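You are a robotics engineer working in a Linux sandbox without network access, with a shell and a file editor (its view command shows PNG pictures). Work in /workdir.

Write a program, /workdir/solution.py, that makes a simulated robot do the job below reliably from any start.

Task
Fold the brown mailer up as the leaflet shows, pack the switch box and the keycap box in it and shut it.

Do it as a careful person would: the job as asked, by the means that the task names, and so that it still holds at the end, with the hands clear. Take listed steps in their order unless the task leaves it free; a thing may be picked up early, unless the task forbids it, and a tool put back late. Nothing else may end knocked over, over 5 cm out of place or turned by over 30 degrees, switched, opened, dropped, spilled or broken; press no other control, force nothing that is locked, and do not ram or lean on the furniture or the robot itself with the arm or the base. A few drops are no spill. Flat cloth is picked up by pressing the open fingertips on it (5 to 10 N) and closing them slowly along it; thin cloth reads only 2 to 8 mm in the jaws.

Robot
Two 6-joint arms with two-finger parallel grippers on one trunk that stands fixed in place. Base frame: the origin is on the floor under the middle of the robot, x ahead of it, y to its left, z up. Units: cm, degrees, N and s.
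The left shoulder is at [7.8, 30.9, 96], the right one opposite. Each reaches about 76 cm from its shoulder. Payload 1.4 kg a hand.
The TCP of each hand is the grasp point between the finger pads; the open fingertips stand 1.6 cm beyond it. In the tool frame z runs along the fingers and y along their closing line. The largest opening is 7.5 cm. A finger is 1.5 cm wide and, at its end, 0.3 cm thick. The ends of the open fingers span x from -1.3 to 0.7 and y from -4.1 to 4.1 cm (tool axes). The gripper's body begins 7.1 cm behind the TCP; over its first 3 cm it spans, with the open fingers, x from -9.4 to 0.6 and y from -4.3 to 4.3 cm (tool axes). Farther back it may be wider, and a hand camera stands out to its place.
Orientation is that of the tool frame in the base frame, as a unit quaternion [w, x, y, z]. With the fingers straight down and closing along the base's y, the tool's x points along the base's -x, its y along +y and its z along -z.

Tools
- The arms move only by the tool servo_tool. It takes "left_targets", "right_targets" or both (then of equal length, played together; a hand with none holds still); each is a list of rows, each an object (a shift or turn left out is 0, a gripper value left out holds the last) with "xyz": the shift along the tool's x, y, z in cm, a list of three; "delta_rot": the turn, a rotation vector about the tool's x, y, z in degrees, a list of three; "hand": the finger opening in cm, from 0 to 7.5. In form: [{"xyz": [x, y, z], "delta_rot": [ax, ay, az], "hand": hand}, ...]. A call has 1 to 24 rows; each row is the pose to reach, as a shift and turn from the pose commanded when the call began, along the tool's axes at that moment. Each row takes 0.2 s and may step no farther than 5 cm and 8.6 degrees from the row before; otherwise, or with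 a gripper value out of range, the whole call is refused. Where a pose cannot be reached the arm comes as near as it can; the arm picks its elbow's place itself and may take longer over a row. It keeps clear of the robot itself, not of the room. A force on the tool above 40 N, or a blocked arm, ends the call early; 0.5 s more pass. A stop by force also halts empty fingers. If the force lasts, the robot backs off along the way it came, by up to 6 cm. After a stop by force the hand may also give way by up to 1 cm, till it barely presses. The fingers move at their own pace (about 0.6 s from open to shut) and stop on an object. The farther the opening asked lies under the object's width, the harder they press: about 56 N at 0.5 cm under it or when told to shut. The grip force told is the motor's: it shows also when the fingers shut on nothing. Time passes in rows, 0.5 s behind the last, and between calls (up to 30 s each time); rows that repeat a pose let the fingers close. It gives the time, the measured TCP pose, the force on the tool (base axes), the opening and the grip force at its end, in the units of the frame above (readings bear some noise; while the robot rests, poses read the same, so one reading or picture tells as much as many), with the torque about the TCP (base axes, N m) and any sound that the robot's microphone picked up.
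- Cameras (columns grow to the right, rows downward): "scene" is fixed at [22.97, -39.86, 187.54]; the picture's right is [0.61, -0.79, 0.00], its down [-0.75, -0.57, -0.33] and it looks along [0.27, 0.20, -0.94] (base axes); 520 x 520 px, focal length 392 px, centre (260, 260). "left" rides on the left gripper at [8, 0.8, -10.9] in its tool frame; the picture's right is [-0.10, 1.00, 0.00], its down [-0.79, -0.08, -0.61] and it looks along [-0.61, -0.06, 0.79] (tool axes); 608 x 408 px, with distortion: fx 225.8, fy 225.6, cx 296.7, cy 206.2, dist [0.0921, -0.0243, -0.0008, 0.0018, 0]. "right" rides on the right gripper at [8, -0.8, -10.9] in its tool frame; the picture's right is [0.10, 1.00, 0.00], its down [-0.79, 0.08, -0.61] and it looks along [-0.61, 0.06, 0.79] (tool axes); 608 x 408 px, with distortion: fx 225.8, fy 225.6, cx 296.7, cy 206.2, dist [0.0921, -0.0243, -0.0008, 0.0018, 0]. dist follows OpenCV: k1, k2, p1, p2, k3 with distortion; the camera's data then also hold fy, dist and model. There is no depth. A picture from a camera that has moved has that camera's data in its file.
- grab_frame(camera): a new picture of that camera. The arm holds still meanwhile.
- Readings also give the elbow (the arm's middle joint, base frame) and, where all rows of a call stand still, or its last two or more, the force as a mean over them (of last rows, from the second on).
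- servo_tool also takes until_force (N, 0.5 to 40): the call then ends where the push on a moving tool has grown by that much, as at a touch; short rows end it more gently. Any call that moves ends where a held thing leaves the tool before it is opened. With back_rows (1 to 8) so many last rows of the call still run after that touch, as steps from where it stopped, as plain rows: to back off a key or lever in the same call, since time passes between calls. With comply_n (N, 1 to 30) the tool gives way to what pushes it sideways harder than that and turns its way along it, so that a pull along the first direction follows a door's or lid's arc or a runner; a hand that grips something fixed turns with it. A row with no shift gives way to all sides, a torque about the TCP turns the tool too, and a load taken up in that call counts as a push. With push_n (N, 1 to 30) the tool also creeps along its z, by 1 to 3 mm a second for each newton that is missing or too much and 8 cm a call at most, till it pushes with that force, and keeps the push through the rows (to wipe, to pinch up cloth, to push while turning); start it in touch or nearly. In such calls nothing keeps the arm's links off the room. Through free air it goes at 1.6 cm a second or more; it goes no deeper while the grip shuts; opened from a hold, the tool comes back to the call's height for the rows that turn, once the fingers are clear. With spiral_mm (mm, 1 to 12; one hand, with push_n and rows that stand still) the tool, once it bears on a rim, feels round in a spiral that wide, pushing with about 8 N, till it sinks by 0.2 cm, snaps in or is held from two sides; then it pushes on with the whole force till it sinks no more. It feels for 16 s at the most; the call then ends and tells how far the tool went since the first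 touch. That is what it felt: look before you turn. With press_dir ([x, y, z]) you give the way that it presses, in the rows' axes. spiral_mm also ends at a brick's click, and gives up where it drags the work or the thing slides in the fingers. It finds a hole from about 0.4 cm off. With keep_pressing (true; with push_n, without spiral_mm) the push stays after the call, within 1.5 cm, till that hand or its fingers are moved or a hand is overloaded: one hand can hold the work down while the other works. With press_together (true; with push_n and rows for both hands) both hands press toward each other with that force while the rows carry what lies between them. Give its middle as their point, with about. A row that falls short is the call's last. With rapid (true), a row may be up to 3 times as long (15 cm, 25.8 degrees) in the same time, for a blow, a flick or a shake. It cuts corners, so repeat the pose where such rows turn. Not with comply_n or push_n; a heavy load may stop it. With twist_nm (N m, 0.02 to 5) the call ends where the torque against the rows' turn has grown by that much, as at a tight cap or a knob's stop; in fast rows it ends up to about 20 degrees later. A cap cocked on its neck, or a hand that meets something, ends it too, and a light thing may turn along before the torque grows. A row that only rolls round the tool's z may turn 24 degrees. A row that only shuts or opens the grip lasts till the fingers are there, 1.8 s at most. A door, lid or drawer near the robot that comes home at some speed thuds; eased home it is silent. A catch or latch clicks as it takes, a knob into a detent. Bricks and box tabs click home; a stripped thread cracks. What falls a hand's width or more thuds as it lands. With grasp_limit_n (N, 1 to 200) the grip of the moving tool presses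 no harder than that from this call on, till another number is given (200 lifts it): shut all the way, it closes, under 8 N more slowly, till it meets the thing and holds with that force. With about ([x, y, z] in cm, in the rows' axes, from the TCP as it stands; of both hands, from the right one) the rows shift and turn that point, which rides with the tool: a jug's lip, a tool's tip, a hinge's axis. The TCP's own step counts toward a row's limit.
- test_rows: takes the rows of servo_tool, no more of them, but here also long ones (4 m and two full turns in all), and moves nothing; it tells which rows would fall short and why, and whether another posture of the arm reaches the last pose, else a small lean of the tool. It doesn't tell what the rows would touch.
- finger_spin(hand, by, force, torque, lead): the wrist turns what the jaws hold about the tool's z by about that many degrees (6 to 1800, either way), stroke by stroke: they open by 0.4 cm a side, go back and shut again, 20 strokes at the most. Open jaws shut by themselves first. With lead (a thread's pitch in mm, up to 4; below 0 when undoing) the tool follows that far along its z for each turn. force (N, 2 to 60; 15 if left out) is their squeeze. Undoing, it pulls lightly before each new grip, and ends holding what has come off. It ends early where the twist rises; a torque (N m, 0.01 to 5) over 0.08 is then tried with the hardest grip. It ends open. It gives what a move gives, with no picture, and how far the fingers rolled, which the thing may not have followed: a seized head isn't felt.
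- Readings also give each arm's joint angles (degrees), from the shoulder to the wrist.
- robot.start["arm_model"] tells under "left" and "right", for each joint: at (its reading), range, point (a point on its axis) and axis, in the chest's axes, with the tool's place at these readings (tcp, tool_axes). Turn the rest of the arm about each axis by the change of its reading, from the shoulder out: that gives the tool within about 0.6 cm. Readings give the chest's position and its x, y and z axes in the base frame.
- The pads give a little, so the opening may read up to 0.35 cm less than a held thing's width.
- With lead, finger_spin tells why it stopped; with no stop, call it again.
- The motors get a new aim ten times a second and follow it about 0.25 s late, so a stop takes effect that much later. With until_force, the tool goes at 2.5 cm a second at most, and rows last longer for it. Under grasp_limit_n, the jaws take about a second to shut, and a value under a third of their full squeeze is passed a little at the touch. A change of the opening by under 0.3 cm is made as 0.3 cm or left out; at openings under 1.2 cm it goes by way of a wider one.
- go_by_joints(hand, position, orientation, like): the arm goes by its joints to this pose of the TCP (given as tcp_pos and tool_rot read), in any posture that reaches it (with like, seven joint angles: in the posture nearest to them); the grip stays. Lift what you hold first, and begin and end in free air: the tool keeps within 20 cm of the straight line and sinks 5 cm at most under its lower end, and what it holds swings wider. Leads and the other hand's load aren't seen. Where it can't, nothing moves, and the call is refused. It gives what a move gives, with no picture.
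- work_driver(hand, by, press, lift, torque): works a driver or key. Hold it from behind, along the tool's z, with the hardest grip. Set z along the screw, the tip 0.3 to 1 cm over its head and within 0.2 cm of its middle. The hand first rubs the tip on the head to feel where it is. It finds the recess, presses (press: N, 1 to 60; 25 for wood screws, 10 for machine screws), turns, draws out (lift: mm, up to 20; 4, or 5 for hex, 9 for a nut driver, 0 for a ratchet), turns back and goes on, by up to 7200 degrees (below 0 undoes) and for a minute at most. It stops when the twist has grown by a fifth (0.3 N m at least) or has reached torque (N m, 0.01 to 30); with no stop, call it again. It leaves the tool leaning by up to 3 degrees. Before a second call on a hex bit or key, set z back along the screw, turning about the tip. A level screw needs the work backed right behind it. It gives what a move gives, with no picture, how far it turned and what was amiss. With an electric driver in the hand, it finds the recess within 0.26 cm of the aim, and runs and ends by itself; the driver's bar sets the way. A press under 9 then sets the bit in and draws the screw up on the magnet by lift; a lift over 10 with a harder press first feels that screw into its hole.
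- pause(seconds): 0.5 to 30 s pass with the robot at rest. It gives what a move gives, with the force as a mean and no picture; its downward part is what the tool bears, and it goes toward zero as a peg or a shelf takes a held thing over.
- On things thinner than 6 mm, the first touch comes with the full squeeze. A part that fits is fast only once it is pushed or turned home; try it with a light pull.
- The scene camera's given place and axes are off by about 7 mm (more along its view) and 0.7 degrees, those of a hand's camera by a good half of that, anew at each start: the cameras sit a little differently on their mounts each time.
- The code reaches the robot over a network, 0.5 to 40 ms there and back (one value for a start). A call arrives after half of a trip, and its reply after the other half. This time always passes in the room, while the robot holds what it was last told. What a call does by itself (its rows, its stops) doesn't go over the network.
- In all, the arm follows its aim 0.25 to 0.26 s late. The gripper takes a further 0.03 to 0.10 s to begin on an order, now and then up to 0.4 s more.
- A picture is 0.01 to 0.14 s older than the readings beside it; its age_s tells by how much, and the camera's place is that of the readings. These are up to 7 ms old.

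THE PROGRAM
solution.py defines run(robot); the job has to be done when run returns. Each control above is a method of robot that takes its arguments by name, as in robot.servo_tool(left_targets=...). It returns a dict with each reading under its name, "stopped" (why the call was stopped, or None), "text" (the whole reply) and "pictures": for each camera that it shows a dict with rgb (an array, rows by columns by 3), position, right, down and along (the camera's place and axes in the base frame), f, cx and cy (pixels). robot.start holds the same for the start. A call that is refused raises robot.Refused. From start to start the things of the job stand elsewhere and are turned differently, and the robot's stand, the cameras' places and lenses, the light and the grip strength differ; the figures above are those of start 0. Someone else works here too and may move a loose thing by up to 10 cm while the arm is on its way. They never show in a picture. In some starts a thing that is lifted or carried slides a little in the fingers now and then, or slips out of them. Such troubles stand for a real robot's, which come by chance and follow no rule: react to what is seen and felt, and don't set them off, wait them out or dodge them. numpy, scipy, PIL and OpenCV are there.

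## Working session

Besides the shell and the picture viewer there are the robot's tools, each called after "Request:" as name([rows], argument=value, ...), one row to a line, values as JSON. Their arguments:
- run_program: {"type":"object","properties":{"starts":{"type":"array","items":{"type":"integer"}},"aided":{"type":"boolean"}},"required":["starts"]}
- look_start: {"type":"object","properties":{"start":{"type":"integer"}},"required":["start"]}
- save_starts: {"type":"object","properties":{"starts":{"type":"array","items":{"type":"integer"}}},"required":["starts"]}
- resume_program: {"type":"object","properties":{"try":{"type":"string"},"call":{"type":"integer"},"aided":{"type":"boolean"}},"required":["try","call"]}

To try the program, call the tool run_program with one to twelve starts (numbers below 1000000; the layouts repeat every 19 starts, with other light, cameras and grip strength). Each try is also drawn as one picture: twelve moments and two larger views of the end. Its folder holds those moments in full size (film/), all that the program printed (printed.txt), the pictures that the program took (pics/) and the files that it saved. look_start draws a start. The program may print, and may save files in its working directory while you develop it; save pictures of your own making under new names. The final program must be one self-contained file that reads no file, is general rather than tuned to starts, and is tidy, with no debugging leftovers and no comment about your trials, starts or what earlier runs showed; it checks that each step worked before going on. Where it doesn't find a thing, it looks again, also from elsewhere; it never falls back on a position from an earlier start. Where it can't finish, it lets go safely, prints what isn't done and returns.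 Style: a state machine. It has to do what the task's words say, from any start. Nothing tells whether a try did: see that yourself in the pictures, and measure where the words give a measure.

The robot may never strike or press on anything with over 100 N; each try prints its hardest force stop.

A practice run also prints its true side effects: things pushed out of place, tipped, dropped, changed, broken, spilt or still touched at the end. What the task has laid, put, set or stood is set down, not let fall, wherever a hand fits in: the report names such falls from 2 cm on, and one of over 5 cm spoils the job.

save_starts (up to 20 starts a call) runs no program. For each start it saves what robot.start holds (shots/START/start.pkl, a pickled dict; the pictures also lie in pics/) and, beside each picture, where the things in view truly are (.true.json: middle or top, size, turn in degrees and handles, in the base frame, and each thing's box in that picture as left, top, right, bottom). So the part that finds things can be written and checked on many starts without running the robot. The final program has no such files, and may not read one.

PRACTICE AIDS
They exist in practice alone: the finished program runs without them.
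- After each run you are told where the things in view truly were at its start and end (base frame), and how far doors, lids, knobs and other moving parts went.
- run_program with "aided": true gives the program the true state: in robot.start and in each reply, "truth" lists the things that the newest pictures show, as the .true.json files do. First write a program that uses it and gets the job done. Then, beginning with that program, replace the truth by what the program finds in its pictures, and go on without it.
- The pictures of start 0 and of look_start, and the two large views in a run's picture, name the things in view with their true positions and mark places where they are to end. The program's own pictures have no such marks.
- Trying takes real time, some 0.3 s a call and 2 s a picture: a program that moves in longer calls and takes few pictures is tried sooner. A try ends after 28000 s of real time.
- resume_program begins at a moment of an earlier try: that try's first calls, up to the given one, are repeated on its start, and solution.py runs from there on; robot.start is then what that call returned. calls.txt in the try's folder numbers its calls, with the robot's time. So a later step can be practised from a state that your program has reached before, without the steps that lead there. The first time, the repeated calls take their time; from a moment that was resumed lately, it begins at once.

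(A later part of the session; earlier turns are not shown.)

```bash
cd /workdir && ls -la . src dev tmp | head -120 && cat src/a_motion.py
```

```text
.:
total 104
drwxr-xr-x  9 agent agent  4096 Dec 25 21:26 .
drwxr-xr-x 22 root  root   4096 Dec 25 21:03 ..
drwxr-xr-x  2 agent agent  4096 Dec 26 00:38 dev
drwxr-xr-x  2 agent agent  4096 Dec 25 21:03 pics
drwxr-xr-x 60 agent agent  4096 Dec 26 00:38 runs
drwxr-xr-x 21 agent agent  4096 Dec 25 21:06 shots
-rw-r--r--  1 agent agent 65565 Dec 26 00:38 solution.py
drwxr-xr-x  2 agent agent  4096 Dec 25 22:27 src
drwxr-xr-x  3 agent agent  4096 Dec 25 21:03 start0
drwxr-xr-x  3 agent agent  4096 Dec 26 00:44 tmp

dev:
total 204
drwxr-xr-x 2 agent agent  4096 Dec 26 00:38 .
drwxr-xr-x 9 agent agent  4096 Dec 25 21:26 ..
-rw-r--r-- 1 agent agent  3833 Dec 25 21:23 base.py
-rw-r--r-- 1 agent agent  1022 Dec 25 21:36 e1.py
-rw-r--r-- 1 agent agent   819 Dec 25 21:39 e2.py
-rw-r--r-- 1 agent agent  1786 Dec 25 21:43 e3.py
-rw-r--r-- 1 agent agent   763 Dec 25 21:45 e4.py
-rw-r--r-- 1 agent agent   832 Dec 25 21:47 e5.py
-rw-r--r-- 1 agent agent  1138 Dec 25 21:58 e6.py
-rw-r--r-- 1 agent agent   745 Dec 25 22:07 e7.py
-rw-r--r-- 1 agent agent  2238 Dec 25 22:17 e8.py
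-rw-r--r-- 1 agent agent  1404 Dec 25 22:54 f1.py
-rw-r--r-- 1 agent agent   810 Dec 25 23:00 f2.py
-rw-r--r-- 1 agent agent   371 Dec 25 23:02 f3.py
-rw-r--r-- 1 agent agent   695 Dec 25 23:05 f4.py
-rw-r--r-- 1 agent agent   905 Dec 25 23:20 f5.py
-rw-r--r-- 1 agent agent   381 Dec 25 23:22 f6.py
-rw-r--r-- 1 agent agent  1161 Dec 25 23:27 f7.py
-rw-r--r-- 1 agent agent  1060 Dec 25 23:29 f8.py
-rw-r--r-- 1 agent agent    63 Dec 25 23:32 f9.py
-rw-r--r-- 1 agent agent  1055 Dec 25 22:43 g1.py
-rw-r--r-- 1 agent agent   692 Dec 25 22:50 g2.py
-rw-r--r-- 1 agent agent   633 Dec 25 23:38 h1.py
-rw-r--r-- 1 agent agent   321 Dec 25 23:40 h2.py
-rw-r--r-- 1 agent agent   280 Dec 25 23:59 h3.py
-rw-r--r-- 1 agent agent   117 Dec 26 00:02 h4.py
-rw-r--r-- 1 agent agent    92 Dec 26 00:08 h5.py
-rw-r--r-- 1 agent agent   296 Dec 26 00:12 h6.py
-rw-r--r-- 1 agent agent    63 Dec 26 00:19 h7.py
-rw-r--r-- 1 agent agent  1492 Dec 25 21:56 hand.py
-rw-r--r-- 1 agent agent   996 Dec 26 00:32 j1.py
-rw-r--r-- 1 agent agent  1531 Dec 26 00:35 j2.py
-rw-r--r-- 1 agent agent  1529 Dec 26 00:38 j3.py
-rw-r--r-- 1 agent agent  1570 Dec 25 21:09 kin.py
-rw-r--r-- 1 agent agent  3224 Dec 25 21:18 kinc.py
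-rwxr-xr-x 1 agent agent   360 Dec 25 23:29 mk
-rw-r--r-- 1 agent agent  2712 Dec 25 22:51 mock.py
-rw-r--r-- 1 agent agent  2449 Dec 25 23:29 mock2.py
-rw-r--r-- 1 agent agent  2984 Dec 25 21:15 model0.py
-rw-r--r-- 1 agent agent   728 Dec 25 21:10 mont.py
-rw-r--r-- 1 agent agent  5650 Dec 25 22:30 plan.py
-rwxr-xr-x 1 agent agent   182 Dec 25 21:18 see
-rw-r--r-- 1 agent agent  3429 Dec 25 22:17 xp.py
-rw-r--r-- 1 agent agent 25162 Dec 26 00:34 xp2.py

src:
total 24
drwxr-xr-x 2 agent agent  4096 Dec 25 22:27 .
drwxr-xr-x 9 agent agent  4096 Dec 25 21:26 ..
-rw-r--r-- 1 agent agent 10885 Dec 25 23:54 a_motion.py
-rw-r--r-- 1 agent agent  2750 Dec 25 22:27 b_model.py

tmp:
total 8172
drwxr-xr-x 3 agent agent    4096 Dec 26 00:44 .
drwxr-xr-x 9 agent agent    4096 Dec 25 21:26 ..
-rw-r--r-- 1 agent agent   25525 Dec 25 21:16 D.pkl
-rw-r--r-- 1 agent agent  681573 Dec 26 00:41 a.png
-rw-r--r-- 1 agent agent  563066 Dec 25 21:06 b.png
-rw-r--r-- 1 agent agent 4511849 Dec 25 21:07 c.png
-rw-r--r-- 1 agent agent    1210 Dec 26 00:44 col.py
-rw-r--r-- 1 agent agent 2515262 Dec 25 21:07 d.png
-rw-r--r-- 1 agent agent    1812 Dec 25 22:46 f.py
-rw-r--r-- 1 agent agent     854 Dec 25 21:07 geo.py
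-rw-r--r-- 1 agent agent    1143 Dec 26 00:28 lay.py
-rw-r--r-- 1 agent agent    1379 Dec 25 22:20 lay2.py
drwxr-xr-x 2 agent agent    4096 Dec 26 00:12 mock
-rw-r--r-- 1 agent agent    1435 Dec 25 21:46 rect.py
-rw-r--r-- 1 agent agent     432 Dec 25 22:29 s1.py
-rw-r--r-- 1 agent agent     815 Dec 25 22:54 s2.py
-rw-r--r-- 1 agent agent     852 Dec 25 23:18 s3.py
-rw-r--r-- 1 agent agent     643 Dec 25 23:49 s4.py
-rw-r--r-- 1 agent agent     735 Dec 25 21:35 t.py
import numpy as np
import cv2

HANDS = ("left", "right")
UP = np.array([0.0, 0.0, 1.0])
TIP = 1.4            # from the TCP to the fingertips, cm


# ---------------------------------------------------------------- geometry

def vec(*a):
    return np.array(a, float)


def unit(v):
    v = np.asarray(v, float)
    return v / np.linalg.norm(v)


def exp_rot(v):
    return cv2.Rodrigues(np.asarray(v, float))[0]


def log_rot(R):
    w = 0.5 * vec(R[2, 1] - R[1, 2], R[0, 2] - R[2, 0], R[1, 0] - R[0, 1])
    s, c = np.linalg.norm(w), 0.5 * (np.trace(R) - 1)
    if s < 1e-5:
        return w if c > 0 else cv2.Rodrigues(R)[0].ravel()
    return w * np.arctan2(s, c) / s


def rot(axis, deg):
    return exp_rot(unit(axis) * np.radians(deg))


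def square(R):
    u, _, vt = np.linalg.svd(R)
    return u @ vt


def quat_matrix(q):
    w, x, y, z = unit(q)
    return np.array([[1 - 2 * (y * y + z * z), 2 * (x * y - w * z), 2 * (x * z + w * y)],
                     [2 * (x * y + w * z), 1 - 2 * (x * x + z * z), 2 * (y * z - w * x)],
                     [2 * (x * z - w * y), 2 * (y * z + w * x), 1 - 2 * (x * x + y * y)]])


def heading(deg):
    return vec(np.cos(np.radians(deg)), np.sin(np.radians(deg)), 0)


def wrap(deg):
    return (deg + 180) % 360 - 180


def lean(toward, deg, yaw):
    """Tool axes: upright with the camera looking along yaw, then the fingers swung by deg toward a heading."""
    upright = np.column_stack([-heading(yaw), heading(yaw + 90), -UP])
    return rot(heading(toward - 90), deg) @ upright


class Aim:
    """A fingertip pose, with the jaw opening and the force that the tip is to exert."""

    def __init__(self, p, R, grip=None, force=(0, 0, 0)):
        self.p, self.R, self.grip, self.force = np.array(p, float), R, grip, np.array(force, float)

    def toward(self, other, s):
        R = self.R @ exp_rot(s * log_rot(self.R.T @ other.R))
        return Aim(self.p + s * (other.p - self.p), R, other.grip, self.force + s * (other.force - self.force))

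    def shifted(self, d, grip=None, force=(0, 0, 0)):
        return Aim(self.p + d, self.R, grip, force)


# ---------------------------------------------------------------- arms

class Blocked(Exception):
    """A move ended early."""


class Arm:
    """One arm: kinematics, calibration, and aims that make up for the joints' friction and softness."""

    PLAY = np.radians([0.26, 0.12, 0.55, 0.45, 0.42, 0.38])     # lag of a moving joint behind its aim
    SAG = np.radians([0, 0.27, -0.1, 0, 0, 0])
    STIFFNESS = vec(80, 80, 80, 10, 10, 10) * 100               # N cm / rad
    JOINTS = [0, 1, 3, 4, 5, 6]

    def __init__(self, name, start):
        model, k = start["arm_model"][name], self.JOINTS
        chest = np.array(start["chest position"], float)
        self.name = name
        self.home = np.radians(model["at"])[k]
        self.limits = np.radians(model["range"])[k]
        self.points = np.array(model["point"])[k] + chest
        self.axes = np.array([unit(a) for a in np.array(model["axis"])[k]])
        self.R0 = square(np.array(model["tool_axes"]).T)
        self.p0 = np.array(model["tcp"]) + chest + TIP * self.R0[:, 2]
        self.offset = np.zeros(6)        # true joint angles less the read ones
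        self.read(start)
        self.resync()

    def fk(self, q):
        """Fingertip place, tool axes and Jacobian."""
        R, t, points, axes = np.eye(3), np.zeros(3), np.empty((6, 3)), np.empty((6, 3))
        for i in range(6):
            points[i], axes[i] = R @ self.points[i] + t, R @ self.axes[i]
            r = exp_rot(self.axes[i] * (q[i] - self.home[i]))
            t, R = t + R @ (self.points[i] - r @ self.points[i]), R @ r
        p = R @ self.p0 + t
        return p, R @ self.R0, np.vstack([np.cross(axes, p - points).T, axes.T])

    def ik(self, p, R, q, margin=0.0):
        """Joint angles nearest to a pose, and what is left of the error; the tip's place goes before its axes."""
        weight = vec(1, 1, 1, 6, 6, 6)
        low, high = self.limits[:, 0] + margin, self.limits[:, 1] - margin
        low[2] += 3 * margin
        for _ in range(40):
            here, axes, J = self.fk(q)
            e, J = weight * np.r_[p - here, log_rot(R @ axes.T)], weight[:, None] * J
            step = np.linalg.solve(J.T @ J + 0.3 * np.eye(6), J.T @ e)
            free = ~((q <= low) & (step < 0) | (q >= high) & (step > 0))
            if not free.all():
                J = J * free
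                step = np.linalg.solve(J.T @ J + 0.3 * np.eye(6), J.T @ e)
            q = np.clip(q + step * min(1.0, 0.4 / (np.abs(step).max() + 1e-12)), low, high)
            if np.abs(step).max() < 1e-4:
                break
        return q, np.linalg.norm(e)

    def read(self, reply):
        n = self.name
        R = quat_matrix(reply[n + "_tool_rot"])
        self.reading = (np.array(reply[n + "_tcp_pos"], float), R)
        self.q = self.ik(self.reading[0] + TIP * R[:, 2], R, np.radians(reply[n + "_joint angles"])[self.JOINTS], -0.05)[0]
        self.gap = reply[n + "_finger_gap"]
        self.force = np.array(reply[n + "_ft_force"], float)

    def pose(self):
        """Where the fingertips truly are."""
        return Aim(*self.fk(self.q + self.offset)[:2])

    def resync(self):
        self.sent = self.reading
        self.goal, self.q_goal = self.pose(), self.q.copy()
        self.lead, self.nudge, self.effort = np.zeros(6), np.zeros(6), np.zeros(6)
        self.anchored = False            # whether the servo's own aim is known exactly

    def command(self, aim):
        """The TCP pose to send so that the fingertips get to aim."""
        q = self.ik(aim.p, aim.R, self.q_goal + self.offset, np.radians(5))[0] - self.offset
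        step = q - self.q_goal
        self.lead = np.clip(self.lead + 6 * step / np.radians(0.5), -1, 1)
        self.nudge *= np.exp(-np.abs(step) / np.radians(2))
        self.goal, self.q_goal = aim, q
        _, R, J = self.fk(q)
        shoulder = vec(0, 1, 0, 0, 0, 0) * np.radians(abs(J[2, 1] - np.cross(J[3:, 1], 13 * R[:, 2])[2]))
        q = q + self.lead * (self.PLAY + 0.019 * shoulder) + self.SAG - 0.01 * shoulder
        q = q + self.nudge + self.effort + J[:3].T @ aim.force / self.STIFFNESS
        p, R, _ = self.fk(np.clip(q, self.limits[:, 0] + 0.03, self.limits[:, 1] - 0.03))
        return p - TIP * R[:, 2], R

    def miss(self):
        return self.fk(self.q_goal + self.offset)[0] - self.pose().p

    def correct(self):
        """Lean each joint's aim toward what is left of its error."""
        e = self.q_goal - self.q
        off = np.abs(e) > np.radians(0.1)
        self.nudge = np.clip(self.nudge + 0.8 * e * (off & (self.lead * np.sign(e) > 0.7)), -0.05, 0.05)
        self.lead = np.where(off, np.sign(e), self.lead)

    def strain(self, most):
        """Push harder toward the aim, by no more than so many newtons."""
        levers = np.maximum(np.linalg.norm(self.fk(self.q_goal)[2][:3], axis=0), 6)
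        effort = self.effort + 0.9 * (self.q_goal - self.q)
        self.effort = np.clip(effort, -most * levers / self.STIFFNESS, most * levers / self.STIFFNESS)


class Rig:
    """Both arms, moved along paths of fingertip aims."""

    def __init__(self, robot):
        self.robot, self.reply = robot, robot.start
        self.arms = {h: Arm(h, robot.start) for h in HANDS}

    def take(self, reply):
        self.reply = reply
        for arm in self.arms.values():
            arm.read(reply)

    def move(self, paths, speed=18.0, **options):
        """Play the hands' paths together, point by point; speed in cm/s."""
        paths = {h: p if isinstance(p, list) else [p] for h, p in paths.items()}
        rows = {h: [] for h in paths}
        for k in range(max(map(len, paths.values()))):
            legs = {h: (self.arms[h].goal, p[min(k, len(p) - 1)]) for h, p in paths.items()}
            count = max(max(np.linalg.norm(b.p - a.p) / (0.2 * speed), np.linalg.norm(log_rot(a.R.T @ b.R)) / 0.11,
                            np.linalg.norm(b.force - a.force) / 2.0, 1) for a, b in legs.values())
            count = int(np.ceil(count - 1e-6))
            for i in range(1, count + 1):
                for h, (a, b) in legs.items():
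                    rows[h].append((*self.arms[h].command(a.toward(b, i / count)), b.grip))
        self.send(rows, options)

    def send(self, rows, options):
        rows = self.subdivide(rows)
        for first in range(0, len(next(iter(rows.values()))), 24):
            targets = {}
            for h, line in rows.items():
                p0, R0 = self.arms[h].sent
                targets[h + "_targets"] = [
                    {"xyz": (R0.T @ (p - p0)).tolist(), "delta_rot": np.degrees(log_rot(R0.T @ R)).tolist(),
                     **({} if grip is None else {"hand": float(grip)})} for p, R, grip in line[first:first + 24]]
                self.arms[h].sent = line[first:first + 24][-1][:2]
            self.take(self.robot.servo_tool(**targets, **options))
            if self.reply["stopped"] or "out of reach" in self.reply["text"]:
                for h in rows:
                    self.arms[h].resync()
                raise Blocked(self.reply["stopped"] or
                              next(line for line in self.reply["text"].split("\n") if "out of reach" in line))

    def subdivide(self, rows):
        """Split the rows that step farther than the servo allows."""
        last = {h: Aim(*self.arms[h].sent) for h in rows}
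        out = {h: [] for h in rows}
        for step in zip(*rows.values()):
            aims = {h: Aim(*row) for h, row in zip(rows, step)}
            count = int(1 + max(max(np.linalg.norm(a.p - last[h].p) / 4.7, np.linalg.norm(log_rot(last[h].R.T @ a.R)) / 0.14)
                                for h, a in aims.items()))
            for h, a in aims.items():
                out[h] += [(b.p, b.R, b.grip) for b in (last[h].toward(a, (i + 1) / count) for i in range(count))]
            last = aims
        return out

    def settle(self, hands, within=0.15, tries=3):
        """Bring the hands onto their aims by what the readings tell."""
        for _ in range(tries):
            off = [self.arms[h] for h in hands if np.linalg.norm(self.arms[h].miss()) > within]
            if not off:
                break
            for arm in off:
                arm.correct()
            self.move({arm.name: arm.goal for arm in off})

    def anchor(self, hand):
        """In free air, give the servo an absolute aim; rows count from it."""
        arm = self.arms[hand]
        if not arm.anchored:
            arm.resync()
            self.take(self.robot.go_by_joints(hand=hand, position=self.reply[hand + "_tcp_pos"],
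                                              orientation=self.reply[hand + "_tool_rot"],
                                              like=self.reply[hand + "_joint angles"]))
            arm.anchored = True
```

```bash
cd /workdir && cat src/b_model.py && cat dev/mk && cat dev/mock2.py && cat dev/mock.py
```

```text
# ---------------------------------------------------------------- the mailer

TABLE = 74.0         # height of the table top
BOARD = 0.3          # thickness of the card
MID = BOARD / 2


def whole(half):
    return half + [(u, -v) for u, v in half[::-1] if v]


def cut_blank():
    """The flat blank's panels as name: (parent, point on the crease, direction away from it, outline).

    u runs from the floor's middle toward the lid and v to the left; a name's last sign tells the side.
    """
    panels = {
        "floor": (None, (0, 0), (1, 0), whole([(-5.15, 8.85), (5.15, 8.85)])),
        "front": ("floor", (-5.15, 0), (-1, 0), whole([(-9.9, 0), (-10.2, 0.7), (-10.9, 1), (-10.9, 8.5), (-5.15, 8.5)])),
        "back": ("floor", (5.15, 0), (1, 0), whole([(5.15, 8.5), (11, 8.5)])),
        "lid": ("back", (11, 0), (1, 0), whole([(11, 7.75), (20.93, 7.75)])),
        "flap": ("lid", (20.93, 0), (1, 0), whole([(20.93, 7.3), (24.5, 7.2), (25.6, 6.7), (26.05, 5.7)])),
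    }
    ear = [(5.5, 8.5), (5.5, 13), (5.8, 13.3), (9.2, 13.3), (10.75, 11), (10.75, 8.5)]
    wing = [(11.2, 7.75), (11.9, 9.6), (13.5, 11.3), (15.8, 12.65), (18.3, 12.65), (20.2, 7.75)]
    for s, tag in ((1, "+"), (-1, "-")):
        for name, parent, crease, outline in (
                ("front ear", "front", 8.5, [(-u, v) for u, v in ear]),
                ("back ear", "back", 8.5, ear),
                ("wing", "lid", 7.75, wing),
                ("outer", "floor", 8.85, [(-5.15, 8.85), (-5.15, 14.62), (5.15, 14.62), (5.15, 8.85)]),
                ("top", "outer" + tag, 14.62, [(-4.8, 14.62), (-4.8, 15.32), (4.8, 15.32), (4.8, 14.62)]),
                ("inner", "top" + tag, 15.32, [(-4.75, 15.32), (-4.75, 20.95), (4.75, 20.95), (4.75, 15.32)])):
            panels[name + tag] = (parent, (0, s * crease), (0, s), [(u, s * v) for u, v in outline])
    return panels


PANELS = cut_blank()
CREASES = [name for name in PANELS if name != "floor"]


class Mailer:
    """Where the mailer's floor lies, and how far each crease is folded."""

    def __init__(self, x, y, yaw):
        self.x, self.y, self.yaw = x, y, yaw
        self.fold = dict.fromkeys(CREASES, 0.0)

    def frames(self, **fold):
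        """For each panel the turn and shift that take it from the flat blank to its place, in the floor's axes."""
        frames = {"floor": (np.eye(3), np.zeros(3))}
        for name in CREASES:
            parent, pivot, away, _ = PANELS[name]
            R, t = frames[parent]
            r, pivot = rot((away[1], -away[0], 0), fold.get(name, self.fold[name])), vec(*pivot, MID)
            frames[name] = (R @ r, t + R @ (pivot - r @ pivot))
        return frames

    def place(self):
        return rot(UP, self.yaw), vec(self.x, self.y, TABLE)
#!/bin/bash
# mk exp [statefile]
cd /workdir; cat src/a_motion.py src/b_model.py dev/xp2.py > solution.py
if [ -n "$2" ]; then python3 -c "print('STATE=',open('$2','rb').read())" >> solution.py; fi
cat dev/$1.py >> solution.py;  python3 dev/mock2.py 18 && sed -E 's/ [wh]:\[.*//' tmp/mock/log.txt | grep -v SAVED | tr -d "'" | tr '\n' '|' | cut -c1-3000; echo
import sys,pickle,os,numpy as np
sys.path.insert(0,'/workdir/dev')
src=open('/workdir/dev/mock.py').read().split("os.makedirs")[0]; exec(src)
os.makedirs('/workdir/tmp/mock',exist_ok=True); os.chdir('/workdir/tmp/mock')
G={'__name__':'sol'}; exec(compile(open('/workdir/solution.py').read(),'solution.py','exec'),G)
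from hand import *
import cv2
PT={}
for n,(_,_,_,o) in G['PANELS'].items():
    o=np.array(o,'f4'); g=np.stack(np.meshgrid(*[np.linspace(a,b,int((b-a)/.5)+2) for a,b in zip(o.min(0),o.max(0))]),-1).reshape(-1,2)
    g=g[[cv2.pointPolygonTest(o,(float(a),float(b)),True)>-.05 for a,b in g]]; PT[n]=np.c_[g,np.full(len(g),.15)]
now={}; worst={}; cmd=G['Arm'].command; send=G['Rig'].send; grip={}
NF=2*len(FING); H=-np.r_[FING[:,2],FING[:,2]]
def wrist(a,p,R):
    J=a.fk(a.q_goal+a.offset)[2]; ax=J[3:,4]; ax=ax*np.sign(ax@np.cross(R[:,2],J[3:,3]))*SG; W=p+R@np.array([-4.4,0,-18.03])
    if np.cross(J[3:,3],ax)@R[:,2]==0: pass
    if ax[:2]@(W[:2]-a.points[0][:2])+30*ax[2]<0: ax=-ax
    return cyl(W+3*ax,W+8.8*ax,3)
SG=1; prev={}
def low(k,v): worst[k]=min(worst.get(k,99),v)
def command(a,aim):
    r=cmd(a,aim)
    if aim.grip is not None: grip[a.name]=aim.grip
    p,R,_=a.fk(a.q_goal+a.offset); now[a.name]=P=np.vstack([handpts(a.name,p,R,grip.get(a.name,a.gap)),wrist(a,p,R)])
    if len(now)==2: low('hands',gap(now['left'][::2],now['right'][::2])-.7)
    low(a.name[0]+':table',P[NF:,2].min()-74.7)
    e=np.degrees(np.linalg.norm(G['log_rot'](R.T@aim.R)))
    if e>4: low(a.name[0]+':ik',-e)
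    J=G['JOB']; Rb,tb=J.box.place()
    for nm,P in now.items(): check(nm,(P-tb)@Rb,J)
    return r
def check(nm,Q,J):
    tf=cKDTree(Q[:NF][H>3.1]); tbody=cKDTree(Q[NF:])
    for n,(r_,t_) in J.box.frames().items():
        X=PT[n]@r_.T+t_
        low(nm[0]+'B:'+G['AB'].get(n,n),tbody.query(X,distance_upper_bound=3)[0].min()); low(nm[0]+'f:'+G['AB'].get(n,n),tf.query(X,distance_upper_bound=3)[0].min()+.3)
def send2(g,rows,o):
    send(g,rows,o)
    w={k:round(float(v),1) for k,v in worst.items() if v<.9}; old=dict(prev); prev.clear(); prev.update(w); w={k:v for k,v in w.items() if v<old.get(k,9)-.25}
    if w: G['log']('CLOSE',g.robot.n,w)
    worst.clear()
G['Arm'].command=command; G['Rig'].send=send2
m=Mock(int(sys.argv[1]))
if 'STATE' in G:
    st=pickle.loads(G['STATE']); m.start['truth']=[]
    for h,d in st['arms'].items():
        m.q[h]=m.K[h].ik(*d['sent'],np.degrees(d['q']))[0]; m.g[h]=d['gap']
G['run'](m)
import sys,pickle,os,runpy,numpy as np
sys.path.insert(0,'/workdir/dev')
from kin import *
class Refused(Exception): pass
class Mock:
    Refused=Refused
    def __init__(s,i):
        s.start=pickle.load(open(f'/workdir/shots/{i}/start.pkl','rb')); s.K=load(i); s.q={h:s.K[h].at.copy() for h in s.K}; s.g={h:7.5 for h in s.K}; import json; s.start['truth']=json.load(open(f'/workdir/shots/{i}/pics/000_scene.true.json'))['things']
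    def rep(s,text=''):
        d={'stopped':None,'text':text,'pictures':{},'time_s':0}
        for h in s.K:
            p,R,_,_=s.K[h].fk(s.q[h]); q=Rot.from_matrix(R).as_quat()
            d.update({h+'_tcp_pos':list(p),h+'_tool_rot':[q[3],*q[:3]],h+'_joint angles':list(np.insert(s.q[h],2,0)),h+'_ft_force':[0,0,0],h+'_torque':[0,0,0],h+'_finger_gap':s.g[h],h+'_grip_force':0})
        return d
    def servo_tool(s,**k):
        text=''
        for h in s.K:
            rows=k.get(h+'_targets')
            if not rows: continue
            assert len(rows)<=24
            p,R,_,_=s.K[h].fk(s.q[h])
            for r in rows:
                q,e=s.K[h].ik(p+R@r['xyz'],R@Rot.from_rotvec(np.radians(r['delta_rot'])).as_matrix(),s.q[h]); s.q[h]=q; s.g[h]=r.get('hand',s.g[h])
                if e>.3: text=f'{h} hand out of reach {q.round(0)}'; break
        return s.rep(text)
    def go_by_joints(s,**k): return s.rep()
    def pause(s,**k): return s.rep()
    def test_rows(s,**k): return s.rep('every row is in reach')
    def grab_frame(s,camera): return {'pictures':{camera:s.start['pictures'][camera]},'text':'taken'}
os.makedirs('/workdir/tmp/mock',exist_ok=True); os.chdir('/workdir/tmp/mock')
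G={'__name__':'sol'}; exec(compile(open('/workdir/solution.py').read(),'solution.py','exec'),G)
from hand import *
now={}; worst=[99,99]; cmd=G['Arm'].command; send=G['Rig'].send; grip={}
def command(a,aim):
    r=cmd(a,aim)
    if aim.grip is not None: grip[a.name]=aim.grip
    p,R,_=a.fk(a.q_goal+a.offset); now[a.name]=P=handpts(a.name,p,R,grip.get(a.name,a.gap))
    if len(now)==2: worst[0]=min(worst[0],gap(now['left'][::2],now['right'][::2]))
    worst[1]=min(worst[1],P[2*len(FING):,2].min()-74); return r
def send2(g,rows,o):
    send(g,rows,o)
    if worst[0]<1.5 or worst[1]<1.5: G['log']('CLOSE call',g.robot.n,np.round(worst,1))
    worst[:]=99,99
G['Arm'].command=command; G['Rig'].send=send2
m=Mock(int(sys.argv[1]))
if 'STATE' in G:
    st=pickle.loads(G['STATE'])
    for h,d in st['arms'].items():
        m.q[h]=m.K[h].ik(*d['sent'],np.degrees(d['q']))[0]; m.g[h]=d['gap']
    for t in m.start['truth']:
        if t['name']=='brown mailer': t['centre']=list(st['M'][1]); t['yaw']=np.degrees(np.arctan2(st['M'][0][1,0],st['M'][0][0,0]))-90
G['run'](m)
```

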